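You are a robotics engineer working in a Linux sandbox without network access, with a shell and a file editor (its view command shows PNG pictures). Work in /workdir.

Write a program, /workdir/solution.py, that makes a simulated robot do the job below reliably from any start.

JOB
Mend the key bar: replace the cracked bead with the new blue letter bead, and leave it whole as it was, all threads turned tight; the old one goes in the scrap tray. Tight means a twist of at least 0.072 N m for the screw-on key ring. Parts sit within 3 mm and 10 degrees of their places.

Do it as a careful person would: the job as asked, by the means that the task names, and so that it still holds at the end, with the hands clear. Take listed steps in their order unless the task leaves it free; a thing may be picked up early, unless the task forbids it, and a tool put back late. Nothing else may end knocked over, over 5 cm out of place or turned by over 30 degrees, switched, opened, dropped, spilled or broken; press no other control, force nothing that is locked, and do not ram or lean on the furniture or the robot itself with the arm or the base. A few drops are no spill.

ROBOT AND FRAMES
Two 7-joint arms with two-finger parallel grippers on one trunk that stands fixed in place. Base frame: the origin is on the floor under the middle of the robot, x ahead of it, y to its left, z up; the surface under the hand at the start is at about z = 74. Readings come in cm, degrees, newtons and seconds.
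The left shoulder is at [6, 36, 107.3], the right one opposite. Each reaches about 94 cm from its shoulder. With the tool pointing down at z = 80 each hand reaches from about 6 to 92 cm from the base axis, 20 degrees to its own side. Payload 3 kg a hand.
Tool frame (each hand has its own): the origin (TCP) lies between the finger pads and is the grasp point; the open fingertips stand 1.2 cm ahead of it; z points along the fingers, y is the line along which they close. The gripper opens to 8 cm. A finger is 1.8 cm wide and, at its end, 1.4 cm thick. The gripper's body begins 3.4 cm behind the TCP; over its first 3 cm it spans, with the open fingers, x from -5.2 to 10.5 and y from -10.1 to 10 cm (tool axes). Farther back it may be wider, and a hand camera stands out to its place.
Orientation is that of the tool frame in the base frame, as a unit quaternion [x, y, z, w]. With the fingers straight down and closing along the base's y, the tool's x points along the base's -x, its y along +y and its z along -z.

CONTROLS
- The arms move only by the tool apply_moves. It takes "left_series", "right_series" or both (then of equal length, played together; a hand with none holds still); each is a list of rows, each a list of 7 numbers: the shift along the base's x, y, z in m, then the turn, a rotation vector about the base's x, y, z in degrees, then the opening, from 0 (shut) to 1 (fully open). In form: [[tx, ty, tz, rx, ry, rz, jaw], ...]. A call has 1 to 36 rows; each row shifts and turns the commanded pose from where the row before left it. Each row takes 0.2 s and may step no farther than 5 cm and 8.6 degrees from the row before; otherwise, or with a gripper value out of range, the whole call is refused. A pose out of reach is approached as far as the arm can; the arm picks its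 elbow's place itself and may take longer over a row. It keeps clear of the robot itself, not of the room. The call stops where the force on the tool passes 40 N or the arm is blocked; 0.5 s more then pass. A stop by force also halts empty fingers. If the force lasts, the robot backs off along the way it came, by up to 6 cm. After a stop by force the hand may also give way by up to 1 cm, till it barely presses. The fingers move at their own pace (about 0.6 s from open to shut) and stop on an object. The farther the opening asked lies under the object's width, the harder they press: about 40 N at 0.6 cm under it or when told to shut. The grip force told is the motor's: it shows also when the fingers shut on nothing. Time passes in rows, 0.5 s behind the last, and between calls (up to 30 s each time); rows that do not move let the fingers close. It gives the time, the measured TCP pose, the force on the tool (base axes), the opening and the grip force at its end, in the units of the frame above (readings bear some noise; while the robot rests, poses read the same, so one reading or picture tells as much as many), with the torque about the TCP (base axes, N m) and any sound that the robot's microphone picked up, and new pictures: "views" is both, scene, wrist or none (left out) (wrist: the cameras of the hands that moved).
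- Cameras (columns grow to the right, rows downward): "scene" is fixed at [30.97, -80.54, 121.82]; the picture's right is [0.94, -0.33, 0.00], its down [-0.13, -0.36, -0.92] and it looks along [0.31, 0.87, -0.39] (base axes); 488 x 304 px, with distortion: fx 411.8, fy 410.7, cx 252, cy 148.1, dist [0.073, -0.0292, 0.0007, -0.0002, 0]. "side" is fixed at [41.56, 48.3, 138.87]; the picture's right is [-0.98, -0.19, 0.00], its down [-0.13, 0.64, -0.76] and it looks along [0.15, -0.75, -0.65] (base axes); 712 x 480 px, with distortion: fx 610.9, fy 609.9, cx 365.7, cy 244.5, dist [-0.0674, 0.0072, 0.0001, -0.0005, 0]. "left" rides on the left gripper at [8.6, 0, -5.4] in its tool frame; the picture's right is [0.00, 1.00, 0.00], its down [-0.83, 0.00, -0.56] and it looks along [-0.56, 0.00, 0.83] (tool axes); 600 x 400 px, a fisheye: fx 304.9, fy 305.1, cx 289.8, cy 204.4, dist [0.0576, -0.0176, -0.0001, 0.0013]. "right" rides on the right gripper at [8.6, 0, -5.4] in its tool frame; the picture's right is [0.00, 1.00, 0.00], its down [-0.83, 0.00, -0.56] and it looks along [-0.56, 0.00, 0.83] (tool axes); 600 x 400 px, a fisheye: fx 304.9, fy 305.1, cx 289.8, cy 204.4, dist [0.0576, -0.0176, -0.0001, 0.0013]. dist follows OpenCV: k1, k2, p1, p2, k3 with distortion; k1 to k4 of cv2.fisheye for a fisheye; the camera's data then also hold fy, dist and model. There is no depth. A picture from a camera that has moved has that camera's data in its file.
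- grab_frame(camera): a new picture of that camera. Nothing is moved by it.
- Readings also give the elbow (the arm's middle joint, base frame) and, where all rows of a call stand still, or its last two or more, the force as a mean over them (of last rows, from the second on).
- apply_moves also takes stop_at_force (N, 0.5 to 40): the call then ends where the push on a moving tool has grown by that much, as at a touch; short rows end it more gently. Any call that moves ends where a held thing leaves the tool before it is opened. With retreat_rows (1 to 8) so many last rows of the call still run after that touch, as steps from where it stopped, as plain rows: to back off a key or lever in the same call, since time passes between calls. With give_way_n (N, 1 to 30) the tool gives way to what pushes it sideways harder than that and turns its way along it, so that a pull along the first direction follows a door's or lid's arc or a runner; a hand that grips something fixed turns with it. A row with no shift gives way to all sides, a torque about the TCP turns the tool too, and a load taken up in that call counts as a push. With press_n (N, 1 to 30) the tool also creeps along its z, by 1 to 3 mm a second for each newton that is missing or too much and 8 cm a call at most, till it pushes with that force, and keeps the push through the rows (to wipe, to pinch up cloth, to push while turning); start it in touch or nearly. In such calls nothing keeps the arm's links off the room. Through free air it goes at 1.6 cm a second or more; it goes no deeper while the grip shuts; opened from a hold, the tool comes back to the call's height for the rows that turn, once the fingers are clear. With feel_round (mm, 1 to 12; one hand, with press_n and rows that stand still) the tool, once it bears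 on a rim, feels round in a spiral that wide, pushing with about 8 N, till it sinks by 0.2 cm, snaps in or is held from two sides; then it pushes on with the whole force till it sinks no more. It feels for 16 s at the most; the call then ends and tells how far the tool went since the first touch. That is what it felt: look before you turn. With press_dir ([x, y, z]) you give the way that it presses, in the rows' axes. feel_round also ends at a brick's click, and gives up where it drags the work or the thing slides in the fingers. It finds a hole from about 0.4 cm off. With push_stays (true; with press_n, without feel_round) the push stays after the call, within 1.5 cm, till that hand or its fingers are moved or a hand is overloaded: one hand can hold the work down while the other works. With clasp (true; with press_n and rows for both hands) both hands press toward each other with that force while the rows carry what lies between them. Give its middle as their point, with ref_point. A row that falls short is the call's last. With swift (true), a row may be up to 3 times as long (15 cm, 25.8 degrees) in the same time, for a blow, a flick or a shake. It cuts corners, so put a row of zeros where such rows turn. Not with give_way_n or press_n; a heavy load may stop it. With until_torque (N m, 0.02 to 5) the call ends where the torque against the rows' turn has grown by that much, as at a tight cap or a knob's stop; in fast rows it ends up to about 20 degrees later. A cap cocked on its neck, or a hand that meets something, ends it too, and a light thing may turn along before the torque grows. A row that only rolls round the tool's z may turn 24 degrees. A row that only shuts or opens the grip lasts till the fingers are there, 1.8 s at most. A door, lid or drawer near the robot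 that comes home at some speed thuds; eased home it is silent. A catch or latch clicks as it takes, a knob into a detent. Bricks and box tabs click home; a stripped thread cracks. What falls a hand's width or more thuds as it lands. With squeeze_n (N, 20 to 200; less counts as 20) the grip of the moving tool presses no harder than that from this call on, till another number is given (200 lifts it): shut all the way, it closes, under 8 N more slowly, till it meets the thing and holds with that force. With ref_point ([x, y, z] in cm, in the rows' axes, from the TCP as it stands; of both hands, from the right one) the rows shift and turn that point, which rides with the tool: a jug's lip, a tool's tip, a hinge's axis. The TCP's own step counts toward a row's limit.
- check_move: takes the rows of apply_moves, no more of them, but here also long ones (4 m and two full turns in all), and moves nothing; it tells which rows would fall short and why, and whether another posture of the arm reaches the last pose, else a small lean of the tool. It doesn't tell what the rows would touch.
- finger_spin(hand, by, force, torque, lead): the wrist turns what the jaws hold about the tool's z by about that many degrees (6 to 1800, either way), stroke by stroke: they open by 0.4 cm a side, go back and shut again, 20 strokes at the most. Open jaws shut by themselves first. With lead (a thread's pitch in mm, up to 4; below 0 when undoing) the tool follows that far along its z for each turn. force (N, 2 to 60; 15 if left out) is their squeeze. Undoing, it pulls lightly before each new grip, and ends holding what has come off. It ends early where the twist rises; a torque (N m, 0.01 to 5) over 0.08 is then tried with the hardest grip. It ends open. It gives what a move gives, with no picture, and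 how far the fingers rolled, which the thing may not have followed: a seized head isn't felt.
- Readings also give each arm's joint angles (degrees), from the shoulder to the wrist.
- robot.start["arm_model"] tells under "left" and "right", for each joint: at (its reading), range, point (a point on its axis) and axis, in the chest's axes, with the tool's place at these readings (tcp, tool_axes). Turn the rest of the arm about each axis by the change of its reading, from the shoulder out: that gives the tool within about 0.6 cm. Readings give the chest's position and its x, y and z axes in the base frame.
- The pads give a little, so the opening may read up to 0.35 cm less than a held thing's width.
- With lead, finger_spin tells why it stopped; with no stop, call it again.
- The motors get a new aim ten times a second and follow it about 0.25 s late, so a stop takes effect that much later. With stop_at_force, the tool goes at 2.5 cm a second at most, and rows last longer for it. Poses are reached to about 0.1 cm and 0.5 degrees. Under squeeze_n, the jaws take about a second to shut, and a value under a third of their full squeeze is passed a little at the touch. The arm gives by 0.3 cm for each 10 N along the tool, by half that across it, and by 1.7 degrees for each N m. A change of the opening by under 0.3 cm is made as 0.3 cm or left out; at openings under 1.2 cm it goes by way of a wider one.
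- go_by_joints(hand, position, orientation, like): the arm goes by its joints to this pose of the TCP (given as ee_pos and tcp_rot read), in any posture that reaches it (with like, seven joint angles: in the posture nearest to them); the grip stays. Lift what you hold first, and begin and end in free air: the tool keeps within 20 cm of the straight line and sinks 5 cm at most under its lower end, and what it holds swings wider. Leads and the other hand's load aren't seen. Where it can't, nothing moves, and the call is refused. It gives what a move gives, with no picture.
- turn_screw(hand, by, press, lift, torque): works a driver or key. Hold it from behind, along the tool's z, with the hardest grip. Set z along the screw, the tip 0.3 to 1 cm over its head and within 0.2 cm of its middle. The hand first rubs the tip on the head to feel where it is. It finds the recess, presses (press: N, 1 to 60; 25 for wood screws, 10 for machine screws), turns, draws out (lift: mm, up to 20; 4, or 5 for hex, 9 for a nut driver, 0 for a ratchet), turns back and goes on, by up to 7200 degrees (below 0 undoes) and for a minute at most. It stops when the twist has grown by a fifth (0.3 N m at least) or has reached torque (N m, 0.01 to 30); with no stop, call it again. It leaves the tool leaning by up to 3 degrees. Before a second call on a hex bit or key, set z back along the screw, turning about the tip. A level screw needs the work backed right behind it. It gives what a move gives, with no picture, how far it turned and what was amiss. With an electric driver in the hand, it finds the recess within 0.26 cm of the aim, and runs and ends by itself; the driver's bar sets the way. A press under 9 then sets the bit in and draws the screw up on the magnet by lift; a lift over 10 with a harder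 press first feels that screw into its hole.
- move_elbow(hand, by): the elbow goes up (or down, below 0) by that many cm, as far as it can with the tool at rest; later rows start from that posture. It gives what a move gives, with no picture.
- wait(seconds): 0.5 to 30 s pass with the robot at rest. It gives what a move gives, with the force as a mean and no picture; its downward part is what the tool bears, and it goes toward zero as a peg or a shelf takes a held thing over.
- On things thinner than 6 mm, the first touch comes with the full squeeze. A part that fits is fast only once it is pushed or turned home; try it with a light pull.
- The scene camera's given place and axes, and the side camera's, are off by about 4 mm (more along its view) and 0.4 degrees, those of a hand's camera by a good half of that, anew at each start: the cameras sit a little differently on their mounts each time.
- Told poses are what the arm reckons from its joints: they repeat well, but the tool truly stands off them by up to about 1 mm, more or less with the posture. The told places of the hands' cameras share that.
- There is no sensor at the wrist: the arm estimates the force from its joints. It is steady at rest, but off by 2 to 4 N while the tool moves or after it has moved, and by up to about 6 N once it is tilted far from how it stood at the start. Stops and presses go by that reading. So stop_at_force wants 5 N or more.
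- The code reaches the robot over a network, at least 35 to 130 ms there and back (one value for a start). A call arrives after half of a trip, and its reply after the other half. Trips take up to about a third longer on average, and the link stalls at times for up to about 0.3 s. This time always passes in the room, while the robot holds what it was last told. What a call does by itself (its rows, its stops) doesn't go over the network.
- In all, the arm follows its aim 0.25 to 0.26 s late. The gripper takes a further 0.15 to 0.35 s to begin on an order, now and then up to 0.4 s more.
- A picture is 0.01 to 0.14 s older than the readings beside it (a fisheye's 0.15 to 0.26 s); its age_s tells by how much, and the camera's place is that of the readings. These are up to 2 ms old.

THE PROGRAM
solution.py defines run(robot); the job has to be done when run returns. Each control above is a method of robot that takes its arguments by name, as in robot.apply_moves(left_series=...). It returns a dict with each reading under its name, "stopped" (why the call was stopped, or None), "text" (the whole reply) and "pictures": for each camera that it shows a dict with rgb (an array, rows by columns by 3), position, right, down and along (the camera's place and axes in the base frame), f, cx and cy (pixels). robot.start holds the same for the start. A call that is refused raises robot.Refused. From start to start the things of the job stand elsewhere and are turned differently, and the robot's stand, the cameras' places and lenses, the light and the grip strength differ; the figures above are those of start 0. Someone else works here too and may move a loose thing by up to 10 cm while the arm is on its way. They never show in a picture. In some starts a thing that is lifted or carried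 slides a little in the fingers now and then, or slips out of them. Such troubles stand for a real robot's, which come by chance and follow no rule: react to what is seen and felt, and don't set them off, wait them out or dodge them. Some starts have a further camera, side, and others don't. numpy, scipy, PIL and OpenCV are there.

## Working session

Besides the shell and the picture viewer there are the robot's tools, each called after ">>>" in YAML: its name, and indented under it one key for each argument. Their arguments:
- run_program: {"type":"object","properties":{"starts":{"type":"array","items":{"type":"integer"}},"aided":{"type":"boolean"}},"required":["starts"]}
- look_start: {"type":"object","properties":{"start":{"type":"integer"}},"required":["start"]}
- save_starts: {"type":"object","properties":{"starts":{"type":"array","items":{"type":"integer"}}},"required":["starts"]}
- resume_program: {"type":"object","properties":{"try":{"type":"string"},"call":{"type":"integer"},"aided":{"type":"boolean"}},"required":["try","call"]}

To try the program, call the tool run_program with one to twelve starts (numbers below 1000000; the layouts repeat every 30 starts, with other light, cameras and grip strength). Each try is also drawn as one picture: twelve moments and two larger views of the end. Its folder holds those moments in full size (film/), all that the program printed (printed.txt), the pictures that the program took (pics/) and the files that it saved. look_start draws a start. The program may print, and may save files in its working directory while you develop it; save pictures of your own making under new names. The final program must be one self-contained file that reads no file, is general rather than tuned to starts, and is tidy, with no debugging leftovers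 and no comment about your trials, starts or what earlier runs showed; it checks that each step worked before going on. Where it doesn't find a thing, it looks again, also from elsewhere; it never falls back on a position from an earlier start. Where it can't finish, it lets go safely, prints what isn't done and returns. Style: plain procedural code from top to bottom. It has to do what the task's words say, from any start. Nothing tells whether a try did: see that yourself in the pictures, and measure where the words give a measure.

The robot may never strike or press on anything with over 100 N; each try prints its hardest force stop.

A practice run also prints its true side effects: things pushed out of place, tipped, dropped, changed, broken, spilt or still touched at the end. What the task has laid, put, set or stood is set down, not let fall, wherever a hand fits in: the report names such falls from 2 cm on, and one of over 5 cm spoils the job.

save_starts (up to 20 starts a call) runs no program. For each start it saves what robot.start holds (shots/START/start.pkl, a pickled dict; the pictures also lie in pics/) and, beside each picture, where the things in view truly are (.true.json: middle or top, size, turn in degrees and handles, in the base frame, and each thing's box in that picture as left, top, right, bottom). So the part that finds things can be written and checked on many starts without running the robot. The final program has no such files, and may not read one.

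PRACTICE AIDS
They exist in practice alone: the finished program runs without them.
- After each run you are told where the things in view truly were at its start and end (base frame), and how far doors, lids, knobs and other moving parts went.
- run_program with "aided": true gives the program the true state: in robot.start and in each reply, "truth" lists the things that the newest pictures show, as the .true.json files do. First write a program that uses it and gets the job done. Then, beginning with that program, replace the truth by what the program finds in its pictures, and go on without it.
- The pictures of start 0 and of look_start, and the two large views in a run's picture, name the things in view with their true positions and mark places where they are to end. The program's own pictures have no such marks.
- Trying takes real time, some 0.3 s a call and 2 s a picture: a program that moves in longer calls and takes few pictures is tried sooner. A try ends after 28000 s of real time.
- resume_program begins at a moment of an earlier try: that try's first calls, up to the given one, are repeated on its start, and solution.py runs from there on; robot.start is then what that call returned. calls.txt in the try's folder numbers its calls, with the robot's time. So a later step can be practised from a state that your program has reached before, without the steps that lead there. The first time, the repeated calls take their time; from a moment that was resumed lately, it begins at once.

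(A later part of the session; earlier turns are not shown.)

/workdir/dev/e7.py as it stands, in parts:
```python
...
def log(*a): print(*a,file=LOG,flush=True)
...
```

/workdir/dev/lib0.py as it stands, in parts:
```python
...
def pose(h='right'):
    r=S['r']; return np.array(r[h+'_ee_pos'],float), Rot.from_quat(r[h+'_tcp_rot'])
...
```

>>> run_program:
  starts: [2,32,5,35,7,37,19,25,26,15]
  aided: true

```text
start 2: the program ran to its end; ended at 270 s after 160 calls; force stops 0; side effects: none; picture: runs/009_start2/film.png
truly, at the start (base frame, cm): bead bar middle [68.5, -6.5, 81.0], turned -90.0 degrees; flower bead middle [68.5, -6.5, 77.6], turned -90.0 degrees; letter bead middle [68.5, -6.5, 78.8], turned -90.0 degrees; letter bead middle [68.5, -6.5, 80.2], turned -90.0 degrees; letter bead middle [68.5, -6.5, 81.6], turned -90.0 degrees; letter bead middle [54.2, -11.4, 74.7], turned -141.0 degrees; letter bead middle [68.5, -6.5, 84.4], turned -90.0 degrees; star bead middle [68.6, -6.5, 85.5], turned -90.0 degrees; screw-on key ring middle [68.5, -6.6, 88.0], turned -90.0 degrees; cracked bead middle [68.5, -6.5, 83.0], turned -90.0 degrees; scrap tray top [66.5, 13.5, 74.4], turned -90.0 degrees; scrap tray middle [66.5, 13.5, 75.1], turned -90.0 degrees; spare bead middle [65.5, -19.6, 75.6], turned -89.0 degrees; spare bead middle [65.5, -28.8, 75.6], turned -86.0 degrees; felt bead board middle [65.5, -26.5, 74.5], turned -90.0 degrees; capsule cup middle [55.5, -44.0, 75.3], turned -90.0 degrees
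truly, at the end (base frame, cm): bead bar middle [68.5, -6.5, 81.0], turned -90.0 degrees; flower bead middle [68.5, -6.5, 77.6], turned -88.0 degrees; letter bead middle [68.5, -6.5, 78.8], turned -88.0 degrees; letter bead middle [68.5, -6.5, 80.2], turned -88.0 degrees; letter bead middle [68.5, -6.5, 81.6], turned -88.0 degrees; letter bead middle [68.5, -6.5, 83.0], turned -88.0 degrees; letter bead middle [68.5, -6.5, 84.4], turned -78.0 degrees; star bead middle [68.6, -6.4, 85.5], turned -73.0 degrees; screw-on key ring middle [46.1, 2.7, 74.6], turned -114.0 degrees; cracked bead middle [64.7, 11.8, 75.1], turned -87.0 degrees; scrap tray top [65.7, 13.4, 74.4], turned -91.0 degrees; spare bead middle [65.5, -19.6, 75.6], turned -89.0 degrees; scrap tray middle [65.7, 13.4, 75.1], turned -91.0 degrees; felt bead board middle [65.5, -26.5, 74.5], turned -90.0 degrees; leaflet middle [94.1, 1.7, 87.3], turned -93.0 degrees; spare bead middle [65.5, -28.8, 75.6], turned -86.0 degrees
done

start 32: the program ran to its end; ended at 320 s after 168 calls; force stops 0; side effects: none; picture: runs/009_start32/film.png
truly, at the start (base frame, cm): bead bar middle [68.5, -6.5, 81.0], turned -90.0 degrees; flower bead middle [68.5, -6.5, 77.6], turned -90.0 degrees; letter bead middle [68.5, -6.5, 78.8], turned -90.0 degrees; letter bead middle [68.5, -6.5, 80.2], turned -90.0 degrees; letter bead middle [68.5, -6.5, 81.6], turned -90.0 degrees; letter bead middle [54.2, -11.4, 74.7], turned -141.0 degrees; letter bead middle [68.5, -6.5, 84.4], turned -90.0 degrees; star bead middle [68.6, -6.5, 85.5], turned -90.0 degrees; screw-on key ring middle [68.5, -6.6, 88.0], turned -90.0 degrees; cracked bead middle [68.5, -6.5, 83.0], turned -90.0 degrees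; scrap tray top [66.5, 13.5, 74.4], turned -90.0 degrees; spare bead middle [65.5, -28.8, 75.6], turned -86.0 degrees; spare bead middle [65.5, -19.6, 75.6], turned -89.0 degrees; felt bead board middle [65.5, -26.5, 74.5], turned -90.0 degrees; capsule cup middle [55.5, -44.0, 75.3], turned -90.0 degrees; scrap tray middle [66.5, 13.5, 75.1], turned -90.0 degrees
truly, at the end (base frame, cm): bead bar middle [68.5, -6.5, 81.0], turned -92.0 degrees; flower bead middle [68.5, -6.6, 77.6], turned -61.0 degrees; letter bead middle [68.5, -6.6, 78.8], turned -61.0 degrees; letter bead middle [68.5, -6.6, 80.2], turned -62.0 degrees; letter bead middle [68.5, -6.6, 81.6], turned -63.0 degrees; letter bead middle [68.5, -6.6, 83.0], turned -62.0 degrees; letter bead middle [68.5, -6.6, 84.4], turned -62.0 degrees; star bead middle [68.6, -6.6, 85.5], turned -78.0 degrees; screw-on key ring middle [68.5, -6.5, 88.0], turned 23.0 degrees; cracked bead middle [64.9, 11.9, 75.1], turned -87.0 degrees; scrap tray top [65.9, 13.4, 74.4], turned -91.0 degrees; spare bead middle [65.5, -19.6, 75.6], turned -89.0 degrees; scrap tray middle [65.9, 13.4, 75.1], turned -91.0 degrees; felt bead board middle [65.5, -26.5, 74.5], turned -90.0 degrees; leaflet middle [94.1, 1.7, 87.3], turned -93.0 degrees; spare bead middle [65.5, -28.8, 75.6], turned -86.0 degrees
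done

start 5: the program ran to its end; ended at 293 s after 164 calls; force stops 0; side effects: none; picture: runs/009_start5/film.png
truly, at the start (base frame, cm): flower bead middle [68.5, -16.5, 77.6], turned -90.0 degrees; letter bead middle [68.5, -16.5, 78.8], turned -90.0 degrees; letter bead middle [68.5, -16.5, 80.2], turned -90.0 degrees; letter bead middle [68.5, -16.5, 81.6], turned -90.0 degrees; letter bead middle [49.9, -31.6, 75.6], turned 93.0 degrees; letter bead middle [68.5, -16.5, 84.4], turned -90.0 degrees; star bead middle [68.6, -16.5, 85.5], turned -90.0 degrees; screw-on key ring middle [68.5, -16.6, 88.0], turned -90.0 degrees; cracked bead middle [68.5, -16.5, 83.0], turned -90.0 degrees; scrap tray top [66.5, 3.5, 74.4], turned -90.0 degrees; spare bead middle [56.6, -29.4, 75.6], turned -51.0 degrees; scrap tray middle [66.5, 3.5, 75.1], turned -90.0 degrees; spare bead middle [62.3, -36.6, 75.6], turned -48.0 degrees; felt bead board middle [60.9, -34.8, 74.5], turned -52.0 degrees
truly, at the end (base frame, cm): flower bead middle [68.4, -16.5, 77.6], turned -111.0 degrees; letter bead middle [68.5, -16.5, 78.8], turned -111.0 degrees; letter bead middle [68.5, -16.5, 80.2], turned -117.0 degrees; letter bead middle [68.5, -16.5, 81.6], turned -125.0 degrees; letter bead middle [68.5, -16.5, 83.0], turned 92.0 degrees; letter bead middle [68.5, -16.5, 84.4], turned -177.0 degrees; star bead middle [68.5, -16.7, 85.5], turned -170.0 degrees; screw-on key ring middle [68.5, -16.6, 88.0], turned -129.0 degrees; cracked bead middle [65.1, 2.1, 75.1], turned -85.0 degrees; scrap tray top [65.9, 3.4, 74.4], turned -91.0 degrees; spare bead middle [56.6, -29.4, 75.6], turned -51.0 degrees; felt bead board middle [60.9, -34.8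, 74.5], turned -52.0 degrees; spare bead middle [62.3, -36.6, 75.6], turned -48.0 degrees; scrap tray middle [65.9, 3.4, 75.1], turned -91.0 degrees; leaflet middle [96.9, -13.7, 87.3], turned -106.0 degrees; capsule cup middle [65.0, -54.0, 75.3], turned -90.0 degrees
done

start 35: the program ran to its end; ended at 271 s after 161 calls; force stops 0; side effects: none; picture: runs/009_start35/film.png
truly, at the start (base frame, cm): bead bar middle [68.5, -16.5, 81.0], turned -90.0 degrees; flower bead middle [68.5, -16.5, 77.6], turned -90.0 degrees; letter bead middle [68.5, -16.5, 78.8], turned -90.0 degrees; letter bead middle [68.5, -16.5, 80.2], turned -90.0 degrees; letter bead middle [68.5, -16.5, 81.6], turned -90.0 degrees; letter bead middle [49.9, -31.6, 75.6], turned 93.0 degrees; letter bead middle [68.5, -16.5, 84.4], turned -90.0 degrees; star bead middle [68.6, -16.5, 85.5], turned -90.0 degrees; screw-on key ring middle [68.5, -16.6, 88.0], turned -90.0 degrees; cracked bead middle [68.5, -16.5, 83.0], turned -90.0 degrees; scrap tray top [66.5, 3.5, 74.4], turned -90.0 degrees; scrap tray middle [66.5, 3.5, 75.1], turned -90.0 degrees; spare bead middle [56.6, -29.4, 75.6], turned -51.0 degrees; suede tassel middle [109.9, 25.0, 104.5], turned -86.0 degrees; spare bead middle [62.3, -36.6, 75.6], turned -48.0 degrees; felt bead board middle [60.9, -34.8, 74.5], turned -52.0 degrees
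truly, at the end (base frame, cm): bead bar middle [68.5, -16.5, 81.0], turned -90.0 degrees; flower bead middle [68.5, -16.6, 77.6], turned -73.0 degrees; letter bead middle [68.5, -16.6, 78.8], turned -73.0 degrees; letter bead middle [68.5, -16.6, 80.2], turned -73.0 degrees; letter bead middle [68.5, -16.6, 81.6], turned -84.0 degrees; letter bead middle [68.5, -16.6, 83.0], turned -179.0 degrees; letter bead middle [68.5, -16.6, 84.4], turned -84.0 degrees; star bead middle [68.6, -16.5, 85.5], turned -74.0 degrees; screw-on key ring middle [62.1, -20.2, 74.6], turned -57.0 degrees; cracked bead middle [64.8, 1.9, 75.1], turned -86.0 degrees; scrap tray top [65.8, 3.4, 74.4], turned -91.0 degrees; spare bead middle [56.6, -29.4, 75.6], turned -51.0 degrees; felt bead board middle [60.9, -34.8, 74.5], turned -52.0 degrees; scrap tray middle [65.8, 3.4, 75.1], turned -91.0 degrees; spare bead middle [62.3, -36.6, 75.6], turned -48.0 degrees; leaflet middle [96.9, -13.7, 87.3], turned -106.0 degrees
done

start 7: the program ran to its end; ended at 268 s after 157 calls; force stops 1, the hardest at 40 N; side effects: none; picture: runs/009_start7/film.png
truly, at the start (base frame, cm): bead bar middle [68.5, -21.5, 81.0], turned -90.0 degrees; flower bead middle [68.5, -21.5, 77.6], turned -90.0 degrees; letter bead middle [68.5, -21.5, 78.8], turned -90.0 degrees; letter bead middle [68.5, -21.5, 80.2], turned -90.0 degrees; letter bead middle [68.5, -21.5, 81.6], turned -90.0 degrees; letter bead middle [58.1, -17.5, 74.7], turned 67.0 degrees; letter bead middle [68.5, -21.5, 84.4], turned -90.0 degrees; star bead middle [68.6, -21.5, 85.5], turned -90.0 degrees; screw-on key ring middle [68.5, -21.6, 88.0], turned -90.0 degrees; cracked bead middle [68.5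, -21.5, 83.0], turned -90.0 degrees; scrap tray top [66.5, -1.5, 74.4], turned -90.0 degrees; spare bead middle [65.5, -43.8, 75.6], turned -86.0 degrees; spare bead middle [65.5, -34.6, 75.6], turned -89.0 degrees; felt bead board middle [65.5, -41.5, 74.5], turned -90.0 degrees; capsule cup middle [55.5, -59.0, 75.3], turned -90.0 degrees; scrap tray middle [66.5, -1.5, 75.1], turned -90.0 degrees
truly, at the end (base frame, cm): bead bar middle [68.5, -21.5, 81.0], turned -90.0 degrees; flower bead middle [68.6, -21.6, 77.6], turned -84.0 degrees; letter bead middle [68.6, -21.6, 78.8], turned -84.0 degrees; letter bead middle [68.6, -21.6, 80.2], turned -84.0 degrees; letter bead middle [68.6, -21.6, 81.6], turned -84.0 degrees; letter bead middle [68.6, -21.6, 83.0], turned -174.0 degrees; letter bead middle [68.6, -21.6, 84.4], turned -86.0 degrees; star bead middle [68.7, -21.5, 85.5], turned -78.0 degrees; screw-on key ring middle [54.6, -28.3, 74.6], turned 134.0 degrees; cracked bead middle [64.8, -3.1, 75.1], turned -86.0 degrees; scrap tray top [65.8, -1.6, 74.4], turned -91.0 degrees; spare bead middle [65.5, -34.6, 75.6], turned -89.0 degrees; scrap tray middle [65.8, -1.6, 75.1], turned -91.0 degrees; felt bead board middle [65.5, -41.5, 74.5], turned -90.0 degrees; spare bead middle [65.5, -43.8, 75.6], turned -86.0 degrees; leaflet middle [96.6, -18.3, 87.3], turned -93.0 degrees
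done

start 37: the program ran to its end; ended at 266 s after 159 calls; force stops 0; side effects: none; picture: runs/009_start37/film.png
truly, at the start (base frame, cm): bead bar middle [68.5, -21.5, 81.0], turned -90.0 degrees; flower bead middle [68.5, -21.5, 77.6], turned -90.0 degrees; letter bead middle [68.5, -21.5, 78.8], turned -90.0 degrees; letter bead middle [68.5, -21.5, 80.2], turned -90.0 degrees; letter bead middle [68.5, -21.5, 81.6], turned -90.0 degrees; letter bead middle [58.1, -17.5, 74.7], turned 67.0 degrees; letter bead middle [68.5, -21.5, 84.4], turned -90.0 degrees; star bead middle [68.6, -21.5, 85.5], turned -90.0 degrees; screw-on key ring middle [68.5, -21.6, 88.0], turned -90.0 degrees; cracked bead middle [68.5, -21.5, 83.0], turned -90.0 degrees; scrap tray top [66.5, -1.5, 74.4], turned -90.0 degrees; spare bead middle [65.5, -43.8, 75.6], turned -86.0 degrees; capsule cup middle [55.5, -59.0, 75.3], turned -90.0 degrees; spare bead middle [65.5, -34.6, 75.6], turned -89.0 degrees; felt bead board middle [65.5, -41.5, 74.5], turned -90.0 degrees; capsule cup middle [65.0, -59.0, 75.3], turned -90.0 degrees
truly, at the end (base frame, cm): bead bar middle [68.5, -21.5, 81.0], turned -91.0 degrees; flower bead middle [68.5, -21.5, 77.6], turned -87.0 degrees; letter bead middle [68.5, -21.5, 78.8], turned -87.0 degrees; letter bead middle [68.5, -21.5, 80.2], turned -87.0 degrees; letter bead middle [68.5, -21.5, 81.6], turned -87.0 degrees; letter bead middle [68.5, -21.5, 83.0], turned -174.0 degrees; letter bead middle [68.5, -21.5, 84.4], turned -86.0 degrees; star bead middle [68.6, -21.5, 85.5], turned -78.0 degrees; screw-on key ring middle [78.3, -41.3, 74.6], turned 17.0 degrees; cracked bead middle [64.9, -3.0,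 75.1], turned -83.0 degrees; scrap tray top [65.8, -1.6, 74.4], turned -91.0 degrees; spare bead middle [65.5, -34.6, 75.6], turned -89.0 degrees; scrap tray middle [65.8, -1.6, 75.1], turned -91.0 degrees; felt bead board middle [65.5, -41.5, 74.5], turned -90.0 degrees; spare bead middle [65.5, -43.8, 75.6], turned -86.0 degrees; leaflet middle [96.6, -18.3, 87.3], turned -93.0 degrees
done

start 19: the program ran to its end; ended at 260 s after 158 calls; force stops 1, the hardest at 40 N; side effects: none; picture: runs/009_start19/film.png
truly, at the start (base frame, cm): bead bar middle [63.5, -6.5, 81.0], turned -90.0 degrees; flower bead middle [63.5, -6.5, 77.6], turned -90.0 degrees; letter bead middle [63.5, -6.5, 78.8], turned -90.0 degrees; letter bead middle [63.5, -6.5, 80.2], turned -90.0 degrees; letter bead middle [63.5, -6.5, 81.6], turned -90.0 degrees; letter bead middle [50.4, -34.0, 75.6], turned 150.0 degrees; letter bead middle [63.5, -6.5, 84.4], turned -90.0 degrees; star bead middle [63.6, -6.5, 85.5], turned -90.0 degrees; screw-on key ring middle [63.5, -6.6, 88.0], turned -90.0 degrees; cracked bead middle [63.5, -6.5, 83.0], turned -90.0 degrees; scrap tray top [61.5, 13.5, 74.4], turned -90.0 degrees; spare bead middle [51.3, -30.3, 75.6], turned -90.0 degrees; spare bead middle [51.9, -21.1, 75.6], turned -93.0 degrees; felt bead board middle [51.4, -28.0, 74.5], turned -94.0 degrees; capsule cup middle [50.5, -44.0, 75.3], turned -90.0 degrees; capsule cup middle [60.0, -44.0, 75.3], turned -90.0 degrees
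truly, at the end (base frame, cm): bead bar middle [63.5, -6.5, 81.0], turned -90.0 degrees; flower bead middle [63.5, -6.6, 77.6], turned -91.0 degrees; letter bead middle [63.5, -6.6, 78.8], turned -82.0 degrees; letter bead middle [63.5, -6.6, 80.2], turned -75.0 degrees; letter bead middle [63.5, -6.6, 81.6], turned -75.0 degrees; letter bead middle [63.5, -6.6, 83.0], turned -169.0 degrees; letter bead middle [52.7, -12.5, 74.7], turned -92.0 degrees; star bead middle [63.6, -6.6, 84.1], turned -98.0 degrees; screw-on key ring middle [76.7, 3.2, 74.6], turned -66.0 degrees; cracked bead middle [59.9, 11.9, 75.1], turned -87.0 degrees; scrap tray top [60.9, 13.4, 74.4], turned -91.0 degrees; spare bead middle [51.9, -21.1, 75.6], turned -93.0 degrees; scrap tray middle [60.9, 13.4, 75.1], turned -91.0 degrees; felt bead board middle [51.4, -28.0, 74.5], turned -94.0 degrees; leaflet middle [92.7, -0.3, 87.3], turned -103.0 degrees; spare bead middle [51.3, -30.3, 75.6], turned -90.0 degrees
done

start 25: the program ran to its end; ended at 332 s after 175 calls; force stops 0; side effects: none; picture: runs/009_start25/film.png
truly, at the start (base frame, cm): bead bar middle [73.5, -11.5, 81.0], turned -90.0 degrees; flower bead middle [73.5, -11.5, 77.6], turned -90.0 degrees; letter bead middle [73.5, -11.5, 78.8], turned -90.0 degrees; letter bead middle [73.5, -11.5, 80.2], turned -90.0 degrees; letter bead middle [73.5, -11.5, 81.6], turned -90.0 degrees; letter bead middle [72.4, -34.2, 75.6], turned -14.0 degrees; letter bead middle [73.5, -11.5, 84.4], turned -90.0 degrees; star bead middle [73.6, -11.5, 85.5], turned -90.0 degrees; screw-on key ring middle [73.5, -11.6, 88.0], turned -90.0 degrees; cracked bead middle [73.5, -11.5, 83.0], turned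 -90.0 degrees; scrap tray top [71.5, 8.5, 74.4], turned -90.0 degrees; spare bead middle [67.0, -31.9, 75.6], turned -63.0 degrees; spare bead middle [63.3, -23.4, 75.6], turned -66.0 degrees; felt bead board middle [66.1, -29.8, 74.5], turned -67.0 degrees; capsule cup middle [60.5, -49.0, 75.3], turned -90.0 degrees; scrap tray middle [71.5, 8.5, 75.1], turned -90.0 degrees
truly, at the end (base frame, cm): bead bar middle [73.5, -11.5, 81.0], turned -94.0 degrees; flower bead middle [73.5, -11.6, 77.6], turned -92.0 degrees; letter bead middle [73.5, -11.6, 78.8], turned -92.0 degrees; letter bead middle [73.5, -11.6, 80.2], turned -92.0 degrees; letter bead middle [73.5, -11.6, 81.6], turned -92.0 degrees; letter bead middle [73.5, -11.6, 83.0], turned -2.0 degrees; letter bead middle [73.4, -11.6, 84.4], turned -93.0 degrees; star bead middle [73.6, -11.6, 85.5], turned -100.0 degrees; screw-on key ring middle [64.1, -14.4, 74.6], turned 55.0 degrees; cracked bead middle [69.8, 7.0, 75.1], turned -86.0 degrees; scrap tray top [70.8, 8.4, 74.4], turned -91.0 degrees; spare bead middle [63.3, -23.4, 75.6], turned -66.0 degrees; leaflet middle [95.7, -16.9, 87.3], turned -95.0 degrees; felt bead board middle [66.1, -29.8, 74.5], turned -67.0 degrees; scrap tray middle [70.8, 8.4, 75.1], turned -91.0 degrees; spare bead middle [67.0, -31.9, 75.6], turned -63.0 degrees
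done

start 26: the program ran to its end; ended at 261 s after 163 calls; force stops 0; side effects: none; picture: runs/009_start26/film.png
truly, at the start (base frame, cm): flower bead middle [63.5, -16.5, 77.6], turned -90.0 degrees; letter bead middle [63.5, -16.5, 78.8], turned -90.0 degrees; letter bead middle [63.5, -16.5, 80.2], turned -90.0 degrees; letter bead middle [63.5, -16.5, 81.6], turned -90.0 degrees; letter bead middle [53.0, -33.8, 75.6], turned -11.0 degrees; letter bead middle [63.5, -16.5, 84.4], turned -90.0 degrees; star bead middle [63.6, -16.5, 85.5], turned -90.0 degrees; screw-on key ring middle [63.5, -16.6, 88.0], turned -90.0 degrees; cracked bead middle [63.5, -16.5, 83.0], turned -90.0 degrees; scrap tray top [61.5, 3.5, 74.4], turned -90.0 degrees; spare bead middle [56.1, -30.2, 75.6], turned -70.0 degrees; spare bead middle [59.1, -38.9, 75.6], turned -67.0 degrees; felt bead board middle [58.3, -36.7, 74.5], turned -71.0 degrees; scrap tray middle [61.5, 3.5, 75.1], turned -90.0 degrees; capsule cup middle [50.5, -54.0, 75.3], turned -90.0 degrees; capsule cup middle [60.0, -54.0, 75.3], turned -90.0 degrees
truly, at the end (base frame, cm): bead bar middle [63.5, -16.5, 81.0], turned -90.0 degrees; flower bead middle [63.5, -16.6, 77.6], turned -90.0 degrees; letter bead middle [63.5, -16.6, 78.8], turned -90.0 degrees; letter bead middle [63.5, -16.6, 80.2], turned -90.0 degrees; letter bead middle [63.5, -16.6, 81.6], turned -90.0 degrees; letter bead middle [63.5, -16.6, 83.0], turned 0.0 degrees; letter bead middle [63.5, -16.6, 84.4], turned -90.0 degrees; star bead middle [63.6, -16.6, 85.5], turned -96.0 degrees; screw-on key ring middle [55.9, -8.1, 74.7], turned 24.0 degrees; cracked bead middle [59.7, 1.9, 75.1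], turned -92.0 degrees; scrap tray top [60.7, 3.4, 74.4], turned -92.0 degrees; spare bead middle [56.1, -30.2, 75.6], turned -70.0 degrees; leaflet middle [87.1, -24.6, 87.3], turned -78.0 degrees; scrap tray middle [60.7, 3.4, 75.1], turned -92.0 degrees; felt bead board middle [58.3, -36.7, 74.5], turned -71.0 degrees; spare bead middle [59.1, -38.9, 75.6], turned -67.0 degrees
done

start 15: the program ran to its end; ended at 264 s after 156 calls; force stops 1, the hardest at 50 N; side effects: none; picture: runs/009_start15/film.png
truly, at the start (base frame, cm): bead bar middle [63.5, -16.5, 81.0], turned -90.0 degrees; flower bead middle [63.5, -16.5, 77.6], turned -90.0 degrees; letter bead middle [63.5, -16.5, 78.8], turned -90.0 degrees; letter bead middle [63.5, -16.5, 80.2], turned -90.0 degrees; letter bead middle [63.5, -16.5, 81.6], turned -90.0 degrees; letter bead middle [59.7, -30.9, 75.6], turned -159.0 degrees; letter bead middle [63.5, -16.5, 84.4], turned -90.0 degrees; star bead middle [63.6, -16.5, 85.5], turned -90.0 degrees; screw-on key ring middle [63.5, -16.6, 88.0], turned -90.0 degrees; cracked bead middle [63.5, -16.5, 83.0], turned -90.0 degrees; scrap tray top [61.5, 3.5, 74.4], turned -90.0 degrees; spare bead middle [56.8, -33.1, 75.6], turned -89.0 degrees; spare bead middle [56.7, -42.3, 75.6], turned -86.0 degrees; felt bead board middle [56.7, -40.0, 74.5], turned -90.0 degrees; scrap tray middle [61.5, 3.5, 75.1], turned -90.0 degrees; capsule cup middle [60.0, -54.0, 75.3], turned -90.0 degrees
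truly, at the end (base frame, cm): bead bar middle [64.7, -14.9, 81.2], turned -88.0 degrees; flower bead middle [64.0, -15.8, 78.1], turned -98.0 degrees; letter bead middle [64.3, -15.5, 79.2], turned -98.0 degrees; letter bead middle [64.6, -15.1, 80.5], turned -101.0 degrees; letter bead middle [64.9, -14.7, 81.8], turned -101.0 degrees; letter bead middle [65.3, -14.3, 83.1], turned 168.0 degrees; letter bead middle [65.6, -13.9, 84.4], turned -96.0 degrees; star bead middle [71.5, -11.6, 74.4], turned 19.0 degrees; screw-on key ring middle [66.4, -12.7, 88.1], turned 89.0 degrees; cracked bead middle [60.1, 1.9, 75.1], turned -87.0 degrees; scrap tray top [60.9, 3.4, 74.4], turned -91.0 degrees; leaflet middle [87.9, -19.8, 87.3], turned -103.0 degrees; spare bead middle [55.2, -34.1, 75.6], turned -60.0 degrees; scrap tray middle [60.9, 3.4, 75.1], turned -91.0 degrees; felt bead board middle [56.8, -40.0, 74.5], turned -90.0 degrees; spare bead middle [56.8, -42.3, 75.6], turned -86.0 degrees
done
```

```bash
cd /workdir; sed -e 's/screw-on key ring/ring/; s/ bead//; s/the commanded pose is now the measured one//' runs/009_start37/log.txt | grep -v '^undo\|fine 0' | cut -c1-130 | awk '/^    /{printf " |%s",$0; next}{printf "\n%s",$0}' | sed 's/  */ /g' | cut -c1-200
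```

```text
survey: t5.3 [ 62.44 -21.49 103.96] F[-0.1, -1.1, 0.4] g8.0/0.1
open: t6.6 [ 60.45 -21.57 93.99] F[0.2, -0.6, -0.1] g8.0/0.1
shut: t9.2 [ 60.5 -21.51 94.02] F[0.0, -0.4, -0.8] g0.0/25.4
bar0: t10.5 [ 68.52 -21.48 92.99] F[-1.8, -0.2, -0.1] g3.6/0.2
bar90: t12.0 [ 68.49 -21.44 93.02] F[-0.6, 0.7, 0.6] g3.6/0.1
spots [array([ 56.682, -23.584]), array([ 60.787, -12.307]), array([ 51.5, -21.5])]
capgrip: t14.3 [ 68.51 -21.49 87.57] F[-0.7, -0.6, 0.1] g1.4/33.0 | ring ([68.5, -21.4, 88.4], -1.0, 0, 86.4)
ringup: t78.2 [ 68.47 -21.5 88.03] F[-0.2, -1.0, -1.2] g1.43/33.1 | ring ([68.5, -21.5, 88.8], -1.0, 0, 86.8) | bar ([68.5, -21.5, 81.0], -86.0, 0, 75.2)
ringup2: t80.1 [ 68.52 -21.57 89.6 ] F[-0.1, -1.6, -0.4] g1.43/32.7 | ring ([68.5, -21.5, 90.4], -87.0, 0, 88.4)
over ring: t82.8 [ 56.71 -23.5 76.23] F[-1.6, -0.7, 1.3] g1.43/32.6 | ring ([56.7, -23.5, 77.0], -87.0, 0, 75.0)
 STOP stopped in row 3 (right hand): the force on the tool changed by as much as was asked; the commanded pose now lies on the ro
down: t84.4 [ 56.71 -23.61 75.25] F[-1.2, 0.5, 1.4] g1.43/32.6
parked ring: t86.4 [ 56.69 -23.49 80.97] F[0.0, -0.6, 0.6] g3.63/0.0 | ring ([56.7, -23.6, 76.0], -87.0, 0, 74.0)
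rod star: t89.7 [ 68.43 -21.5 89.02] F[-0.2, 0.6, 0.1] g3.63/0.2
 fine 2 [ 0.01 0.06 -0.03]
grip star: t94.8 [ 68.51 -21.5 86.51] F[0.4, -1.7, 0.3] g2.26/32.5
lifted star: t96.3 [ 68.51 -21.5 88.98] F[0.0, -1.3, 0.2] g2.26/33.4 | star ([68.5, -21.5, 88.0], -86.0, 0, 87.6) | bar ([68.5, -21.5, 81.0], -87.0, 0, 75.2)
over star: t99.4 [ 60.69 -12.23 76.44] F[-0.4, 0.3, 1.4] g2.26/32.8 | star ([60.7, -12.2, 75.5], -86.0, 0, 75.0)
 STOP stopped in row 3 (right hand): the force on the tool changed by as much as was asked; the commanded pose now lies on the ro
down: t101.0 [ 60.71 -12.27 75.38] F[-0.7, 0.4, 1.0] g2.26/32.9
parked star: t103.5 [ 60.84 -12.24 80.99] F[-0.4, -0.5, 0.4] g3.56/0.1 | star ([60.7, -12.3, 74.4], -86.0, 0, 74.0)
rod letter: t106.2 [ 68.52 -21.45 89.06] F[-0.7, -0.6, 1.7] g3.56/0.0
 fine 2 [0.01 0.01 0.02]
grip letter: t110.5 [ 68.53 -21.52 85.16] F[-0.3, -0.1, 0.3] g1.36/33.5
lifted letter: t112.3 [ 68.46 -21.51 89.03] F[0.4, 0.5, 0.4] g1.36/32.6 | letter ([68.5, -21.5, 88.2], -86.0, 0, 87.5) | bar ([68.5, -21.5, 81.0], -87.0, 0, 75.2)
over letter: t115.6 [ 51.53 -21.48 76.38] F[-0.4, 0.3, 0.5] g1.36/32.5 | letter ([51.5, -21.4, 75.6], -86.0, 0, 74.9)
 STOP stopped in row 3 (right hand): the force on the tool changed by as much as was asked; the commanded pose now lies on the ro
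down: t117.2 [ 51.61 -21.45 75.44] F[-0.3, 0.4, 0.6] g1.36/32.7
parked letter: t119.2 [ 51.42 -21.53 80.97] F[0.0, -0.5, -0.8] g3.66/0.1 | letter ([51.6, -21.4, 74.7], -86.0, 0, 74.0)
rod cracked: t122.1 [ 68.46 -21.43 89.07] F[-1.6, -0.5, 0.4] g3.66/0.0
 fine 2 [0.02 0.01 0.07]
grip cracked: t127.3 [ 68.46 -21.52 83.72] F[-0.2, 0.2, 0.6] g1.36/33.0
lifted cracked: t129.6 [ 68.45 -21.47 89.04] F[-0.4, -0.4, 0.7] g1.36/32.7 | cracked ([68.4, -21.5, 88.3], -87.0, 1, 87.6) | bar ([68.5, -21.5, 81.0], -87.0, 0, 75.2)
over cracked: t133.0 [65.42 -2.92 76.84] F[-0.7, -0.2, 0.9] g1.36/32.6 | cracked ([65.4, -2.9, 76.1], -86.0, 1, 75.4)
down: t134.3 [65.49 -2.97 75.83] F[-1.8, -0.7, 6.5] g1.36/33.3
parked cracked: t136.4 [65.46 -2.99 81.01] F[-0.7, -0.1, -1.5] g3.56/0.1 | cracked ([64.9, -3.0, 75.1], -83.0, 0, 74.4)
look new: t139.1 [ 58.01 -17.52 92. ] F[-1.3, 1.3, -0.1] g3.56/0.1 | letter ([58.1, -17.5, 74.7], 67.0, 0, 74.0)
look2 new: t141.8 [ 58.01 -17.44 80.03] F[-0.6, 0.0, -0.9] g3.56/0.1 | letter ([58.1, -17.5, 74.7], 67.0, 0, 74.0)
 fine 2 [ 0.07 -0.04 0.07]
regrip letter: t147.4 [ 58.03 -17.45 75.49] F[-0.9, -1.0, 0.5] g1.33/33.1 | letter ([58.1, -17.5, 74.7], 67.0, 0, 74.0)
 fine 2 [ 0.01 -0.06 0.06]
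aim letter: t155.6 [ 68.49 -21.44 88.34] F[0.0, -0.1, 0.2] g1.33/33.1 | letter ([68.5, -21.3, 87.6], -176.0, 0, 86.9) | bar ([68.5, -21.5, 81.0], -87.0, 0, 75.2)
enter letter: t156.7 [ 68.48 -21.46 87.88] F[-0.6, 0.9, 0.4] g1.33/33.0 | letter ([68.5, -21.3, 87.1], -176.0, 0, 86.4) | bar ([68.5, -21.5, 81.0], -87.0, 0, 75.2)
seated letter: t159.0 [ 68.51 -21.44 83.77] F[-0.4, 1.1, 1.6] g1.33/32.7 | letter ([68.5, -21.3, 83.0], -176.0, 0, 82.3)
left letter: t160.9 [ 68.29 -21.58 89.44] F[-0.4, -0.2, -0.7] g3.63/0.0 | letter ([68.5, -21.4, 83.0], -176.0, 0, 82.3)
look letter: t163.9 [ 51.33 -21.56 80.97] F[-0.6, -0.1, 0.2] g3.63/0.1 | letter ([51.6, -21.4, 74.7], -86.0, 0, 74.0)
 fine 2 [ 0.01 -0.04 0.06]
regrip letter: t170.0 [ 51.6 -21.43 75.46] F[-0.6, -0.2, -0.1] g1.36/33.6 | letter ([51.6, -21.4, 74.7], -86.0, 0, 74.0)
 fine 1 [ 0.02 -0.01 -0.01]
aim letter: t174.5 [ 68.48 -21.49 88.41] F[0.7, 0.5, -0.3] g1.36/33.0 | letter ([68.5, -21.5, 87.7], -86.0, 0, 87.0) | bar ([68.5, -21.5, 81.0], -87.0, 0, 75.2)
enter letter: t175.8 [ 68.47 -21.51 87.81] F[0.9, 0.2, -0.5] g1.36/32.7 | letter ([68.5, -21.5, 87.1], -86.0, 0, 86.4) | bar ([68.5, -21.5, 81.0], -87.0, 0, 75.2)
seated letter: t177.5 [ 68.47 -21.53 85.2 ] F[-0.1, 0.2, -0.1] g1.36/33.2 | letter ([68.5, -21.5, 84.4], -86.0, 0, 83.7)
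left letter: t179.4 [ 68.33 -21.58 89.52] F[-0.6, 1.9, 0.1] g3.66/0.0 | letter ([68.5, -21.5, 84.4], -86.0, 0, 83.7)
look star: t181.9 [ 60.6 -12.39 81.03] F[-0.3, -0.2, 0.9] g3.66/0.0 | star ([60.7, -12.3, 74.4], -86.0, 0, 74.0)
 fine 2 [ 0.04 -0.07 0.03]
regrip star: t187.5 [ 60.68 -12.22 75.46] F[0.8, 0.3, 0.5] g2.26/32.9 | star ([60.7, -12.3, 74.5], -86.0, 0, 74.0)
 fine 2 [-0.03 0.08 -0.03]
aim star: t193.8 [ 68.53 -21.58 88.43] F[-1.2, 0.3, -0.2] g2.26/33.6 | star ([68.5, -21.6, 87.4], -86.0, 0, 86.9) | bar ([68.5, -21.5, 81.0], -87.0, 0, 75.2)
enter star: t194.8 [ 68.53 -21.55 87.79] F[-0.9, 0.2, 0.3] g2.26/34.0 | star ([68.5, -21.6, 86.8], -86.0, 0, 86.3) | bar ([68.5, -21.5, 81.0], -87.0, 0, 75.2)
seated star: t196.0 [ 68.59 -21.49 86.57] F[-0.6, 0.2, 0.6] g2.26/33.3 | star ([68.6, -21.5, 85.5], -86.0, 0, 85.1)
left star: t197.8 [ 68.23 -21.59 89.44] F[-0.6, 0.5, -0.5] g3.56/0.0 | star ([68.6, -21.5, 85.5], -86.0, 0, 85.1)
look ring: t200.2 [ 56.42 -23.6 80.94] F[-1.1, 1.1, 0.1] g3.56/0.0 | ring ([56.7, -23.6, 76.0], -87.0, 0, 74.0)
 fine 1 [0.01 0.02 0.03]
regrip ring: t203.9 [ 56.73 -23.63 75.58] F[-1.0, -0.5, 0.2] g1.4/33.7 | ring ([56.7, -23.6, 76.0], -87.0, 0, 74.0)
 fine 2 [-0.01 -0.02 0.12]
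aim ring: t209.0 [ 68.51 -21.48 88.43] F[0.1, 0.3, 0.2] g1.4/33.7 | ring ([68.5, -21.5, 88.9], -87.0, 0, 86.9) | bar ([68.5, -21.5, 81.0], -87.0, 0, 75.2)
enter ring: t210.1 [ 68.51 -21.52 87.96] F[0.2, -1.1, 0.8] g1.4/33.5 | ring ([68.5, -21.5, 88.4], -87.0, 0, 86.4) | bar ([68.5, -21.5, 81.0], -87.0, 0, 75.2)
press: t211.8 [ 68.58 -21.5 87.89] F[-0.2, -0.4, -0.9] g1.36/32.8
 STOP None ['heard: thud']
on0: t217.2 [ 68.53 -21.53 87.97] F[-0.7, 0.0, 3.1] g0.0/25.7
on: t217.2 [ 68.53 -21.53 87.97] F[-0.7, 0.0, 3.1] g0.0/25.7 | ring None
on1: t222.7 [ 68.53 -21.49 87.96] F[-1.7, 0.3, 2.6] g0.0/25.7
on2: t228.1 [ 68.55 -21.51 87.96] F[-0.2, 0.5, 3.3] g0.0/25.8
on: t228.1 [ 68.55 -21.51 87.96] F[-0.2, 0.5, 3.3] g0.0/25.8 | ring None
on3: t233.6 [ 68.54 -21.48 87.97] F[-1.4, 0.7, 2.3] g0.0/26.4
on4: t239.2 [ 68.54 -21.5 87.96] F[-0.7, 0.5, 2.6] g0.0/25.8
on: t239.2 [ 68.54 -21.5 87.96] F[-0.7, 0.5, 2.6] g0.0/25.8 | ring None
on5: t244.9 [ 68.55 -21.48 87.96] F[-0.3, -0.1, 2.4] g0.0/25.6
on6: t250.3 [ 68.58 -21.52 87.97] F[-1.0, 0.3, 1.4] g0.0/25.5
on: t250.3 [ 68.58 -21.52 87.97] F[-1.0, 0.3, 1.4] g0.0/25.5 | ring None
on7: t255.8 [ 68.53 -21.53 87.97] F[-1.0, -1.3, 2.3] g0.0/25.5
on8: t261.6 [ 68.59 -21.51 87.97] F[0.3, 0.1, 1.0] g0.0/25.9
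on: t261.6 [ 68.59 -21.51 87.97] F[0.3, 0.1, 1.0] g0.0/25.9 | ring None
the jaws are shut, and hold nothing ['fingers rolled: 0.0', 'strokes: 0']
spin: t263.8 [ 68.58 -21.52 87.97] F[0.3, 0.2, -0.6] g0.0/25.8 | ring None
end: t265.9 [ 68.47 -21.5 94. ] F[-0.8, -0.7, -0.1] g3.6/0.0
```

```bash
cd /workdir; cat > lg.sh <<'E'
#!/bin/bash
sed -e 's/screw-on key ring/ring/; s/ bead//; s/the commanded pose.*//; s/(right hand): the force on the tool changed by as much as was asked//; s/stopped in//' $1/log.txt | grep -v 'fine' | awk '/^    /{printf " |%s",$0; next}{printf "\n%s",$0}' | sed 's/  */ /g; s/, /,/g' | cut -c1-${2:-170}
E
chmod +x lg.sh; grep -H 'MOVED' runs/009*/log.txt; grep undo runs/009_start37/log.txt | cut -c1-80; for s in 32 5; do echo "== $s"; ./lg.sh runs/009_start$s | sed -n '/^enter ring/,$p' | grep -v '^on[1357]'; done; echo == 19;  ./lg.sh runs/009_start19 | sed -n '/^left letter/,/^look star/p' | head -9; echo == 15;  ./lg.sh runs/009_start15 | sed -n '/^look new/,/^look ring/p' | grep -v '^enter\|^look'
```

```text
runs/009_start35/log.txt:MOVED 0.6158680060761371
runs/009_start7/log.txt:MOVED 6.481512169239525
undo0: t25.9 [ 68.5  -21.5   87.61] F[-0.4, -0.6, -0.1] g1.4/32.5
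undo1: t36.8 [ 68.52 -21.5   87.65] F[-1.0, -0.5, 2.3] g1.4/33.1
undo2: t47.2 [ 68.53 -21.48  87.64] F[-0.5, 0.5, 3.0] g1.43/33.1
undo3: t57.2 [ 68.44 -21.49  87.63] F[-1.6, -1.4, 0.6] g1.43/33.0
undo4: t67.4 [ 68.48 -21.46  87.61] F[-1.3, -1.3, 0.5] g1.43/32.4
undo5: t77.4 [ 68.49 -21.47  87.64] F[-0.4, -1.0, 1.2] g1.43/33.0
undone: t77.4 [ 68.49 -21.47  87.64] F[-0.4, -1.0, 1.2] g1.43/33.0
== 32
enter ring: t200.5 [68.6 -6.55 87.92] F[1.7,-0.5,0.5] g1.41/23.3 | ring ([68.6,-6.6,88.4],-100.0,0,86.4) | bar ([68.6,-6.5,81.0],-89.0,0,75.2)
press: t202.3 [68.58 -6.58 87.87] F[0.9,-0.3,0.9] g1.43/23.0
on0: t207.6 [68.56 -6.57 87.77] F[0.8,0.3,0.6] g1.43/23.1
on: t207.6 [68.56 -6.57 87.77] F[0.8,0.3,0.6] g1.43/23.1 | ring ([68.5,-6.6,88.8],95.0,0,86.8)
on2: t219.1 [68.55 -6.6 87.78] F[-0.1,-1.0,-0.1] g1.39/22.8
on: t219.1 [68.55 -6.6 87.78] F[-0.1,-1.0,-0.1] g1.39/22.8 | ring ([68.3,-6.6,88.9],117.0,1,86.8)
on4: t230.2 [68.53 -6.53 87.77] F[1.0,-0.6,0.0] g1.41/23.2
on: t230.2 [68.53 -6.53 87.77] F[1.0,-0.6,0.0] g1.41/23.2 | ring ([68.5,-6.5,88.3],148.0,0,86.3)
on6: t241.9 [68.55 -6.59 87.81] F[0.6,-0.6,1.4] g1.41/23.0
on: t241.9 [68.55 -6.59 87.81] F[0.6,-0.6,1.4] g1.41/23.0 | ring ([68.4,-6.6,88.2],150.0,0,86.2)
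on8: t253.0 [68.58 -6.6 87.81] F[0.2,-1.8,1.1] g1.41/23.2
on: t253.0 [68.58 -6.6 87.81] F[0.2,-1.8,1.1] g1.41/23.2 | ring ([68.4,-6.6,88.2],152.0,1,86.1)
None ['fingers rolled: 180.0','strokes: 2']
spin: t261.3 [68.61 -6.51 87.78] F[0.6,-0.5,0.0] g2.39/0.1 | ring ([68.5,-6.5,88.1],-26.0,0,86.1)
None ['fingers rolled: 180.0','strokes: 2']
spin: t272.8 [68.43 -6.52 87.62] F[0.9,0.0,1.0] g2.38/0.0 | ring ([68.5,-6.5,88.1],156.0,0,86.1)
None ['fingers rolled: 180.0','strokes: 2']
spin: t284.6 [68.39 -6.54 87.57] F[1.6,-1.6,-0.7] g2.26/0.1 | ring ([68.5,-6.5,88.1],-23.0,0,86.0)
None ['fingers rolled: 180.0','strokes: 2']
spin: t296.4 [68.44 -6.48 87.54] F[1.0,-1.6,0.6] g2.26/0.0 | ring ([68.5,-6.5,88.0],158.0,0,86.0)
the twist at the wrist rose to the torque asked for ['fingers rolled: 93.0','strokes: 3']
spin: t318.2 [68.62 -6.49 87.48] F[1.4,-0.9,1.4] g2.26/0.0 | ring ([68.7,-6.5,88.0],23.0,1,85.9)
end: t320.3 [68.49 -6.5 94.01] F[1.5,-0.6,0.5] g3.57/0.1
== 5
enter ring: t202.1 [ 68.46 -16.52 88.02] F[0.1,1.1,2.7] g1.36/27.9 | ring ([68.5,-16.8,88.4],-106.0,1,86.4) | bar ([68.5,-16.6,81.0],-88.0,1,75.2)
press: t203.8 [ 68.49 -16.54 87.96] F[0.4,-0.3,-1.1] g1.39/28.2
on0: t209.3 [ 68.43 -16.54 87.86] F[-0.2,0.5,0.4] g1.36/27.6
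on: t209.3 [ 68.43 -16.54 87.86] F[-0.2,0.5,0.4] g1.36/27.6 | ring ([68.5,-16.5,89.0],71.0,0,86.9)
on2: t220.0 [ 68.51 -16.51 87.92] F[-0.8,1.4,0.2] g2.35/28.0
on: t220.0 [ 68.51 -16.51 87.92] F[-0.8,1.4,0.2] g2.35/28.0 | ring ([68.5,-16.4,88.3],73.0,0,86.3)
on4: t230.9 [ 68.49 -16.54 87.91] F[-0.4,1.7,0.5] g2.37/27.9
on: t230.9 [ 68.49 -16.54 87.91] F[-0.4,1.7,0.5] g2.37/27.9 | ring ([68.5,-16.5,88.3],71.0,0,86.2)
on6: t241.4 [ 68.48 -16.49 87.91] F[-0.7,-1.3,0.7] g2.38/27.9
on: t241.4 [ 68.48 -16.49 87.91] F[-0.7,-1.3,0.7] g2.38/27.9 | ring ([68.5,-16.4,88.2],71.0,0,86.1)
on8: t252.2 [ 68.49 -16.55 87.89] F[-0.7,-0.6,0.3] g2.39/28.1
on: t252.2 [ 68.49 -16.55 87.89] F[-0.7,-0.6,0.3] g2.39/28.1 | ring ([68.5,-16.5,88.1],69.0,0,86.1)
None ['fingers rolled: 180.0','strokes: 2']
spin: t260.5 [ 68.54 -16.47 87.87] F[-0.5,-0.1,0.9] g3.78/0.0 | ring ([68.5,-16.6,88.1],-111.0,0,86.0)
None ['fingers rolled: 180.0','strokes: 2']
spin: t271.7 [ 68.58 -16.68 87.61] F[-1.7,-0.2,0.8] g2.44/0.1 | ring ([68.5,-16.5,88.0],55.0,0,86.0)
the twist at the wrist rose to the torque asked for ['fingers rolled: 141.0','strokes: 3']
spin: t291.2 [ 68.5 -16.47 87.53] F[-0.8,-0.4,0.6] g2.37/0.1 | ring ([68.5,-16.6,88.0],-129.0,0,86.0)
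end: t293.3 [ 68.43 -16.51 93.95] F[-0.1,0.2,-0.3] g3.56/0.1
== 19
left letter: t153.4 [63.36 -6.45 89.56] F[0.0,-0.1,-0.8] g3.63/0.1 | letter ([63.5,-6.6,83.0],-177.0,0,82.3)
 STOP None ['stops so far: 1,the hardest at 40 N']
look letter: t155.9 [ 53.02 -12.43 81.01] F[-0.8,0.5,1.1] g3.63/0.1 | letter ([53.1,-12.5,74.7],-86.0,0,74.0)
 STOP None ['stops so far: 1,the hardest at 40 N']
 STOP None ['stops so far: 1,the hardest at 40 N']
 STOP None ['stops so far: 1,the hardest at 40 N']
 STOP None ['stops so far: 1,the hardest at 40 N']
 STOP None ['stops so far: 1,the hardest at 40 N']
regrip letter: t161.7 [ 53.07 -12.53 75.51] F[-1.5,0.4,-1.1] g1.33/36.3 | letter ([53.1,-12.5,74.7],-86.0,0,74.0)
== 15
 STOP row 2 (right hand): the force on the tool passed its limit at 50 N (the readings are from after the stop); 
 STOP None ['stops so far: 1,the hardest at 50 N']
 STOP None ['stops so far: 1,the hardest at 50 N']
regrip letter: t143.1 [ 59.86 -30.99 76.89] F[-1.5,-2.5,17.4] g1.34/25.0 | letter ([59.8,-30.8,75.6],-160.0,0,74.9)
 STOP None ['stops so far: 1,the hardest at 50 N']
 STOP None ['stops so far: 1,the hardest at 50 N']
 STOP None ['stops so far: 1,the hardest at 50 N']
 STOP None ['stops so far: 1,the hardest at 50 N']
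aim letter: t149.3 [ 63.56 -16.45 88.42] F[0.8,1.5,-2.2] g1.34/25.0 | letter ([63.5,-16.3,87.1],-176.0,0,86.4) | bar ([63.5,-16.4,81.0],-87.0,1,75.2)
 STOP None ['stops so far: 1,the hardest at 50 N']
 STOP row 6 ; 
seated letter: t153.3 [ 63.63 -16.47 84.29] F[2.2,0.0,1.1] g1.34/25.1 | letter ([63.6,-16.3,83.0],-176.0,0,82.3)
 STOP None ['stops so far: 1,the hardest at 50 N']
left letter: t155.5 [ 63.38 -16.47 89.4 ] F[0.7,1.4,-3.4] g3.65/0.2 | letter ([63.6,-16.4,83.0],-176.0,0,82.3)
 STOP None ['stops so far: 1,the hardest at 50 N']
 STOP None ['stops so far: 1,the hardest at 50 N']
 STOP None ['stops so far: 1,the hardest at 50 N']
 STOP None ['stops so far: 1,the hardest at 50 N']
 STOP None ['stops so far: 1,the hardest at 50 N']
regrip letter: t162.8 [ 53.04 -22.51 75.41] F[0.4,-0.3,-2.1] g1.36/24.7 | letter ([53.0,-22.5,74.7],-86.0,0,74.0)
 STOP None ['stops so far: 1,the hardest at 50 N']
 STOP None ['stops so far: 1,the hardest at 50 N']
 STOP None ['stops so far: 1,the hardest at 50 N']
aim letter: t168.3 [ 63.49 -16.48 88.38] F[0.9,0.6,-3.8] g1.36/24.6 | letter ([63.5,-16.5,87.6],-86.0,0,86.9) | bar ([63.5,-16.5,81.0],-88.0,0,75.2)
 STOP None ['stops so far: 1,the hardest at 50 N']
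 STOP None ['stops so far: 1,the hardest at 50 N']
seated letter: t171.4 [ 63.48 -16.5 85.14] F[-0.3,1.9,-0.9] g1.36/25.6 | letter ([63.5,-16.5,84.4],-86.0,0,83.7)
 STOP None ['stops so far: 1,the hardest at 50 N']
left letter: t173.4 [ 63.45 -16.52 89.39] F[1.0,1.3,-1.0] g3.56/0.1 | letter ([63.5,-16.5,84.4],-86.0,0,83.7)
 STOP None ['stops so far: 1,the hardest at 50 N']
 STOP None ['stops so far: 1,the hardest at 50 N']
 STOP None ['stops so far: 1,the hardest at 50 N']
 STOP None ['stops so far: 1,the hardest at 50 N']
 STOP None ['stops so far: 1,the hardest at 50 N']
 STOP None ['stops so far: 1,the hardest at 50 N']
regrip star: t181.9 [ 53. -10.55 75.38] F[0.6,1.3,-2.2] g2.27/25.0 | star ([52.9,-10.3,74.5],-84.0,0,74.0)
 STOP None ['stops so far: 1,the hardest at 50 N']
 STOP None ['stops so far: 1,the hardest at 50 N']
aim star: t186.3 [ 63.49 -16.52 88.42] F[1.8,1.2,-0.8] g2.24/25.2 | star ([63.5,-16.3,87.5],-84.0,0,87.0) | bar ([63.5,-16.5,81.0],-88.0,0,75.2)
 STOP None ['stops so far: 1,the hardest at 50 N']
 STOP row 2 ; 
seated star: t188.9 [ 63.59 -16.45 88.01] F[1.0,-1.0,-3.8] g2.24/24.9 | star ([63.6,-16.2,87.2],-83.0,6,86.7)
 STOP None ['heard: thud','stops so far: 1,the hardest at 50 N']
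left star: t190.7 [ 63.49 -16.53 89.56] F[0.1,1.2,-2.0] g3.65/0.1 | star None
 STOP None ['stops so far: 1,the hardest at 50 N']
```

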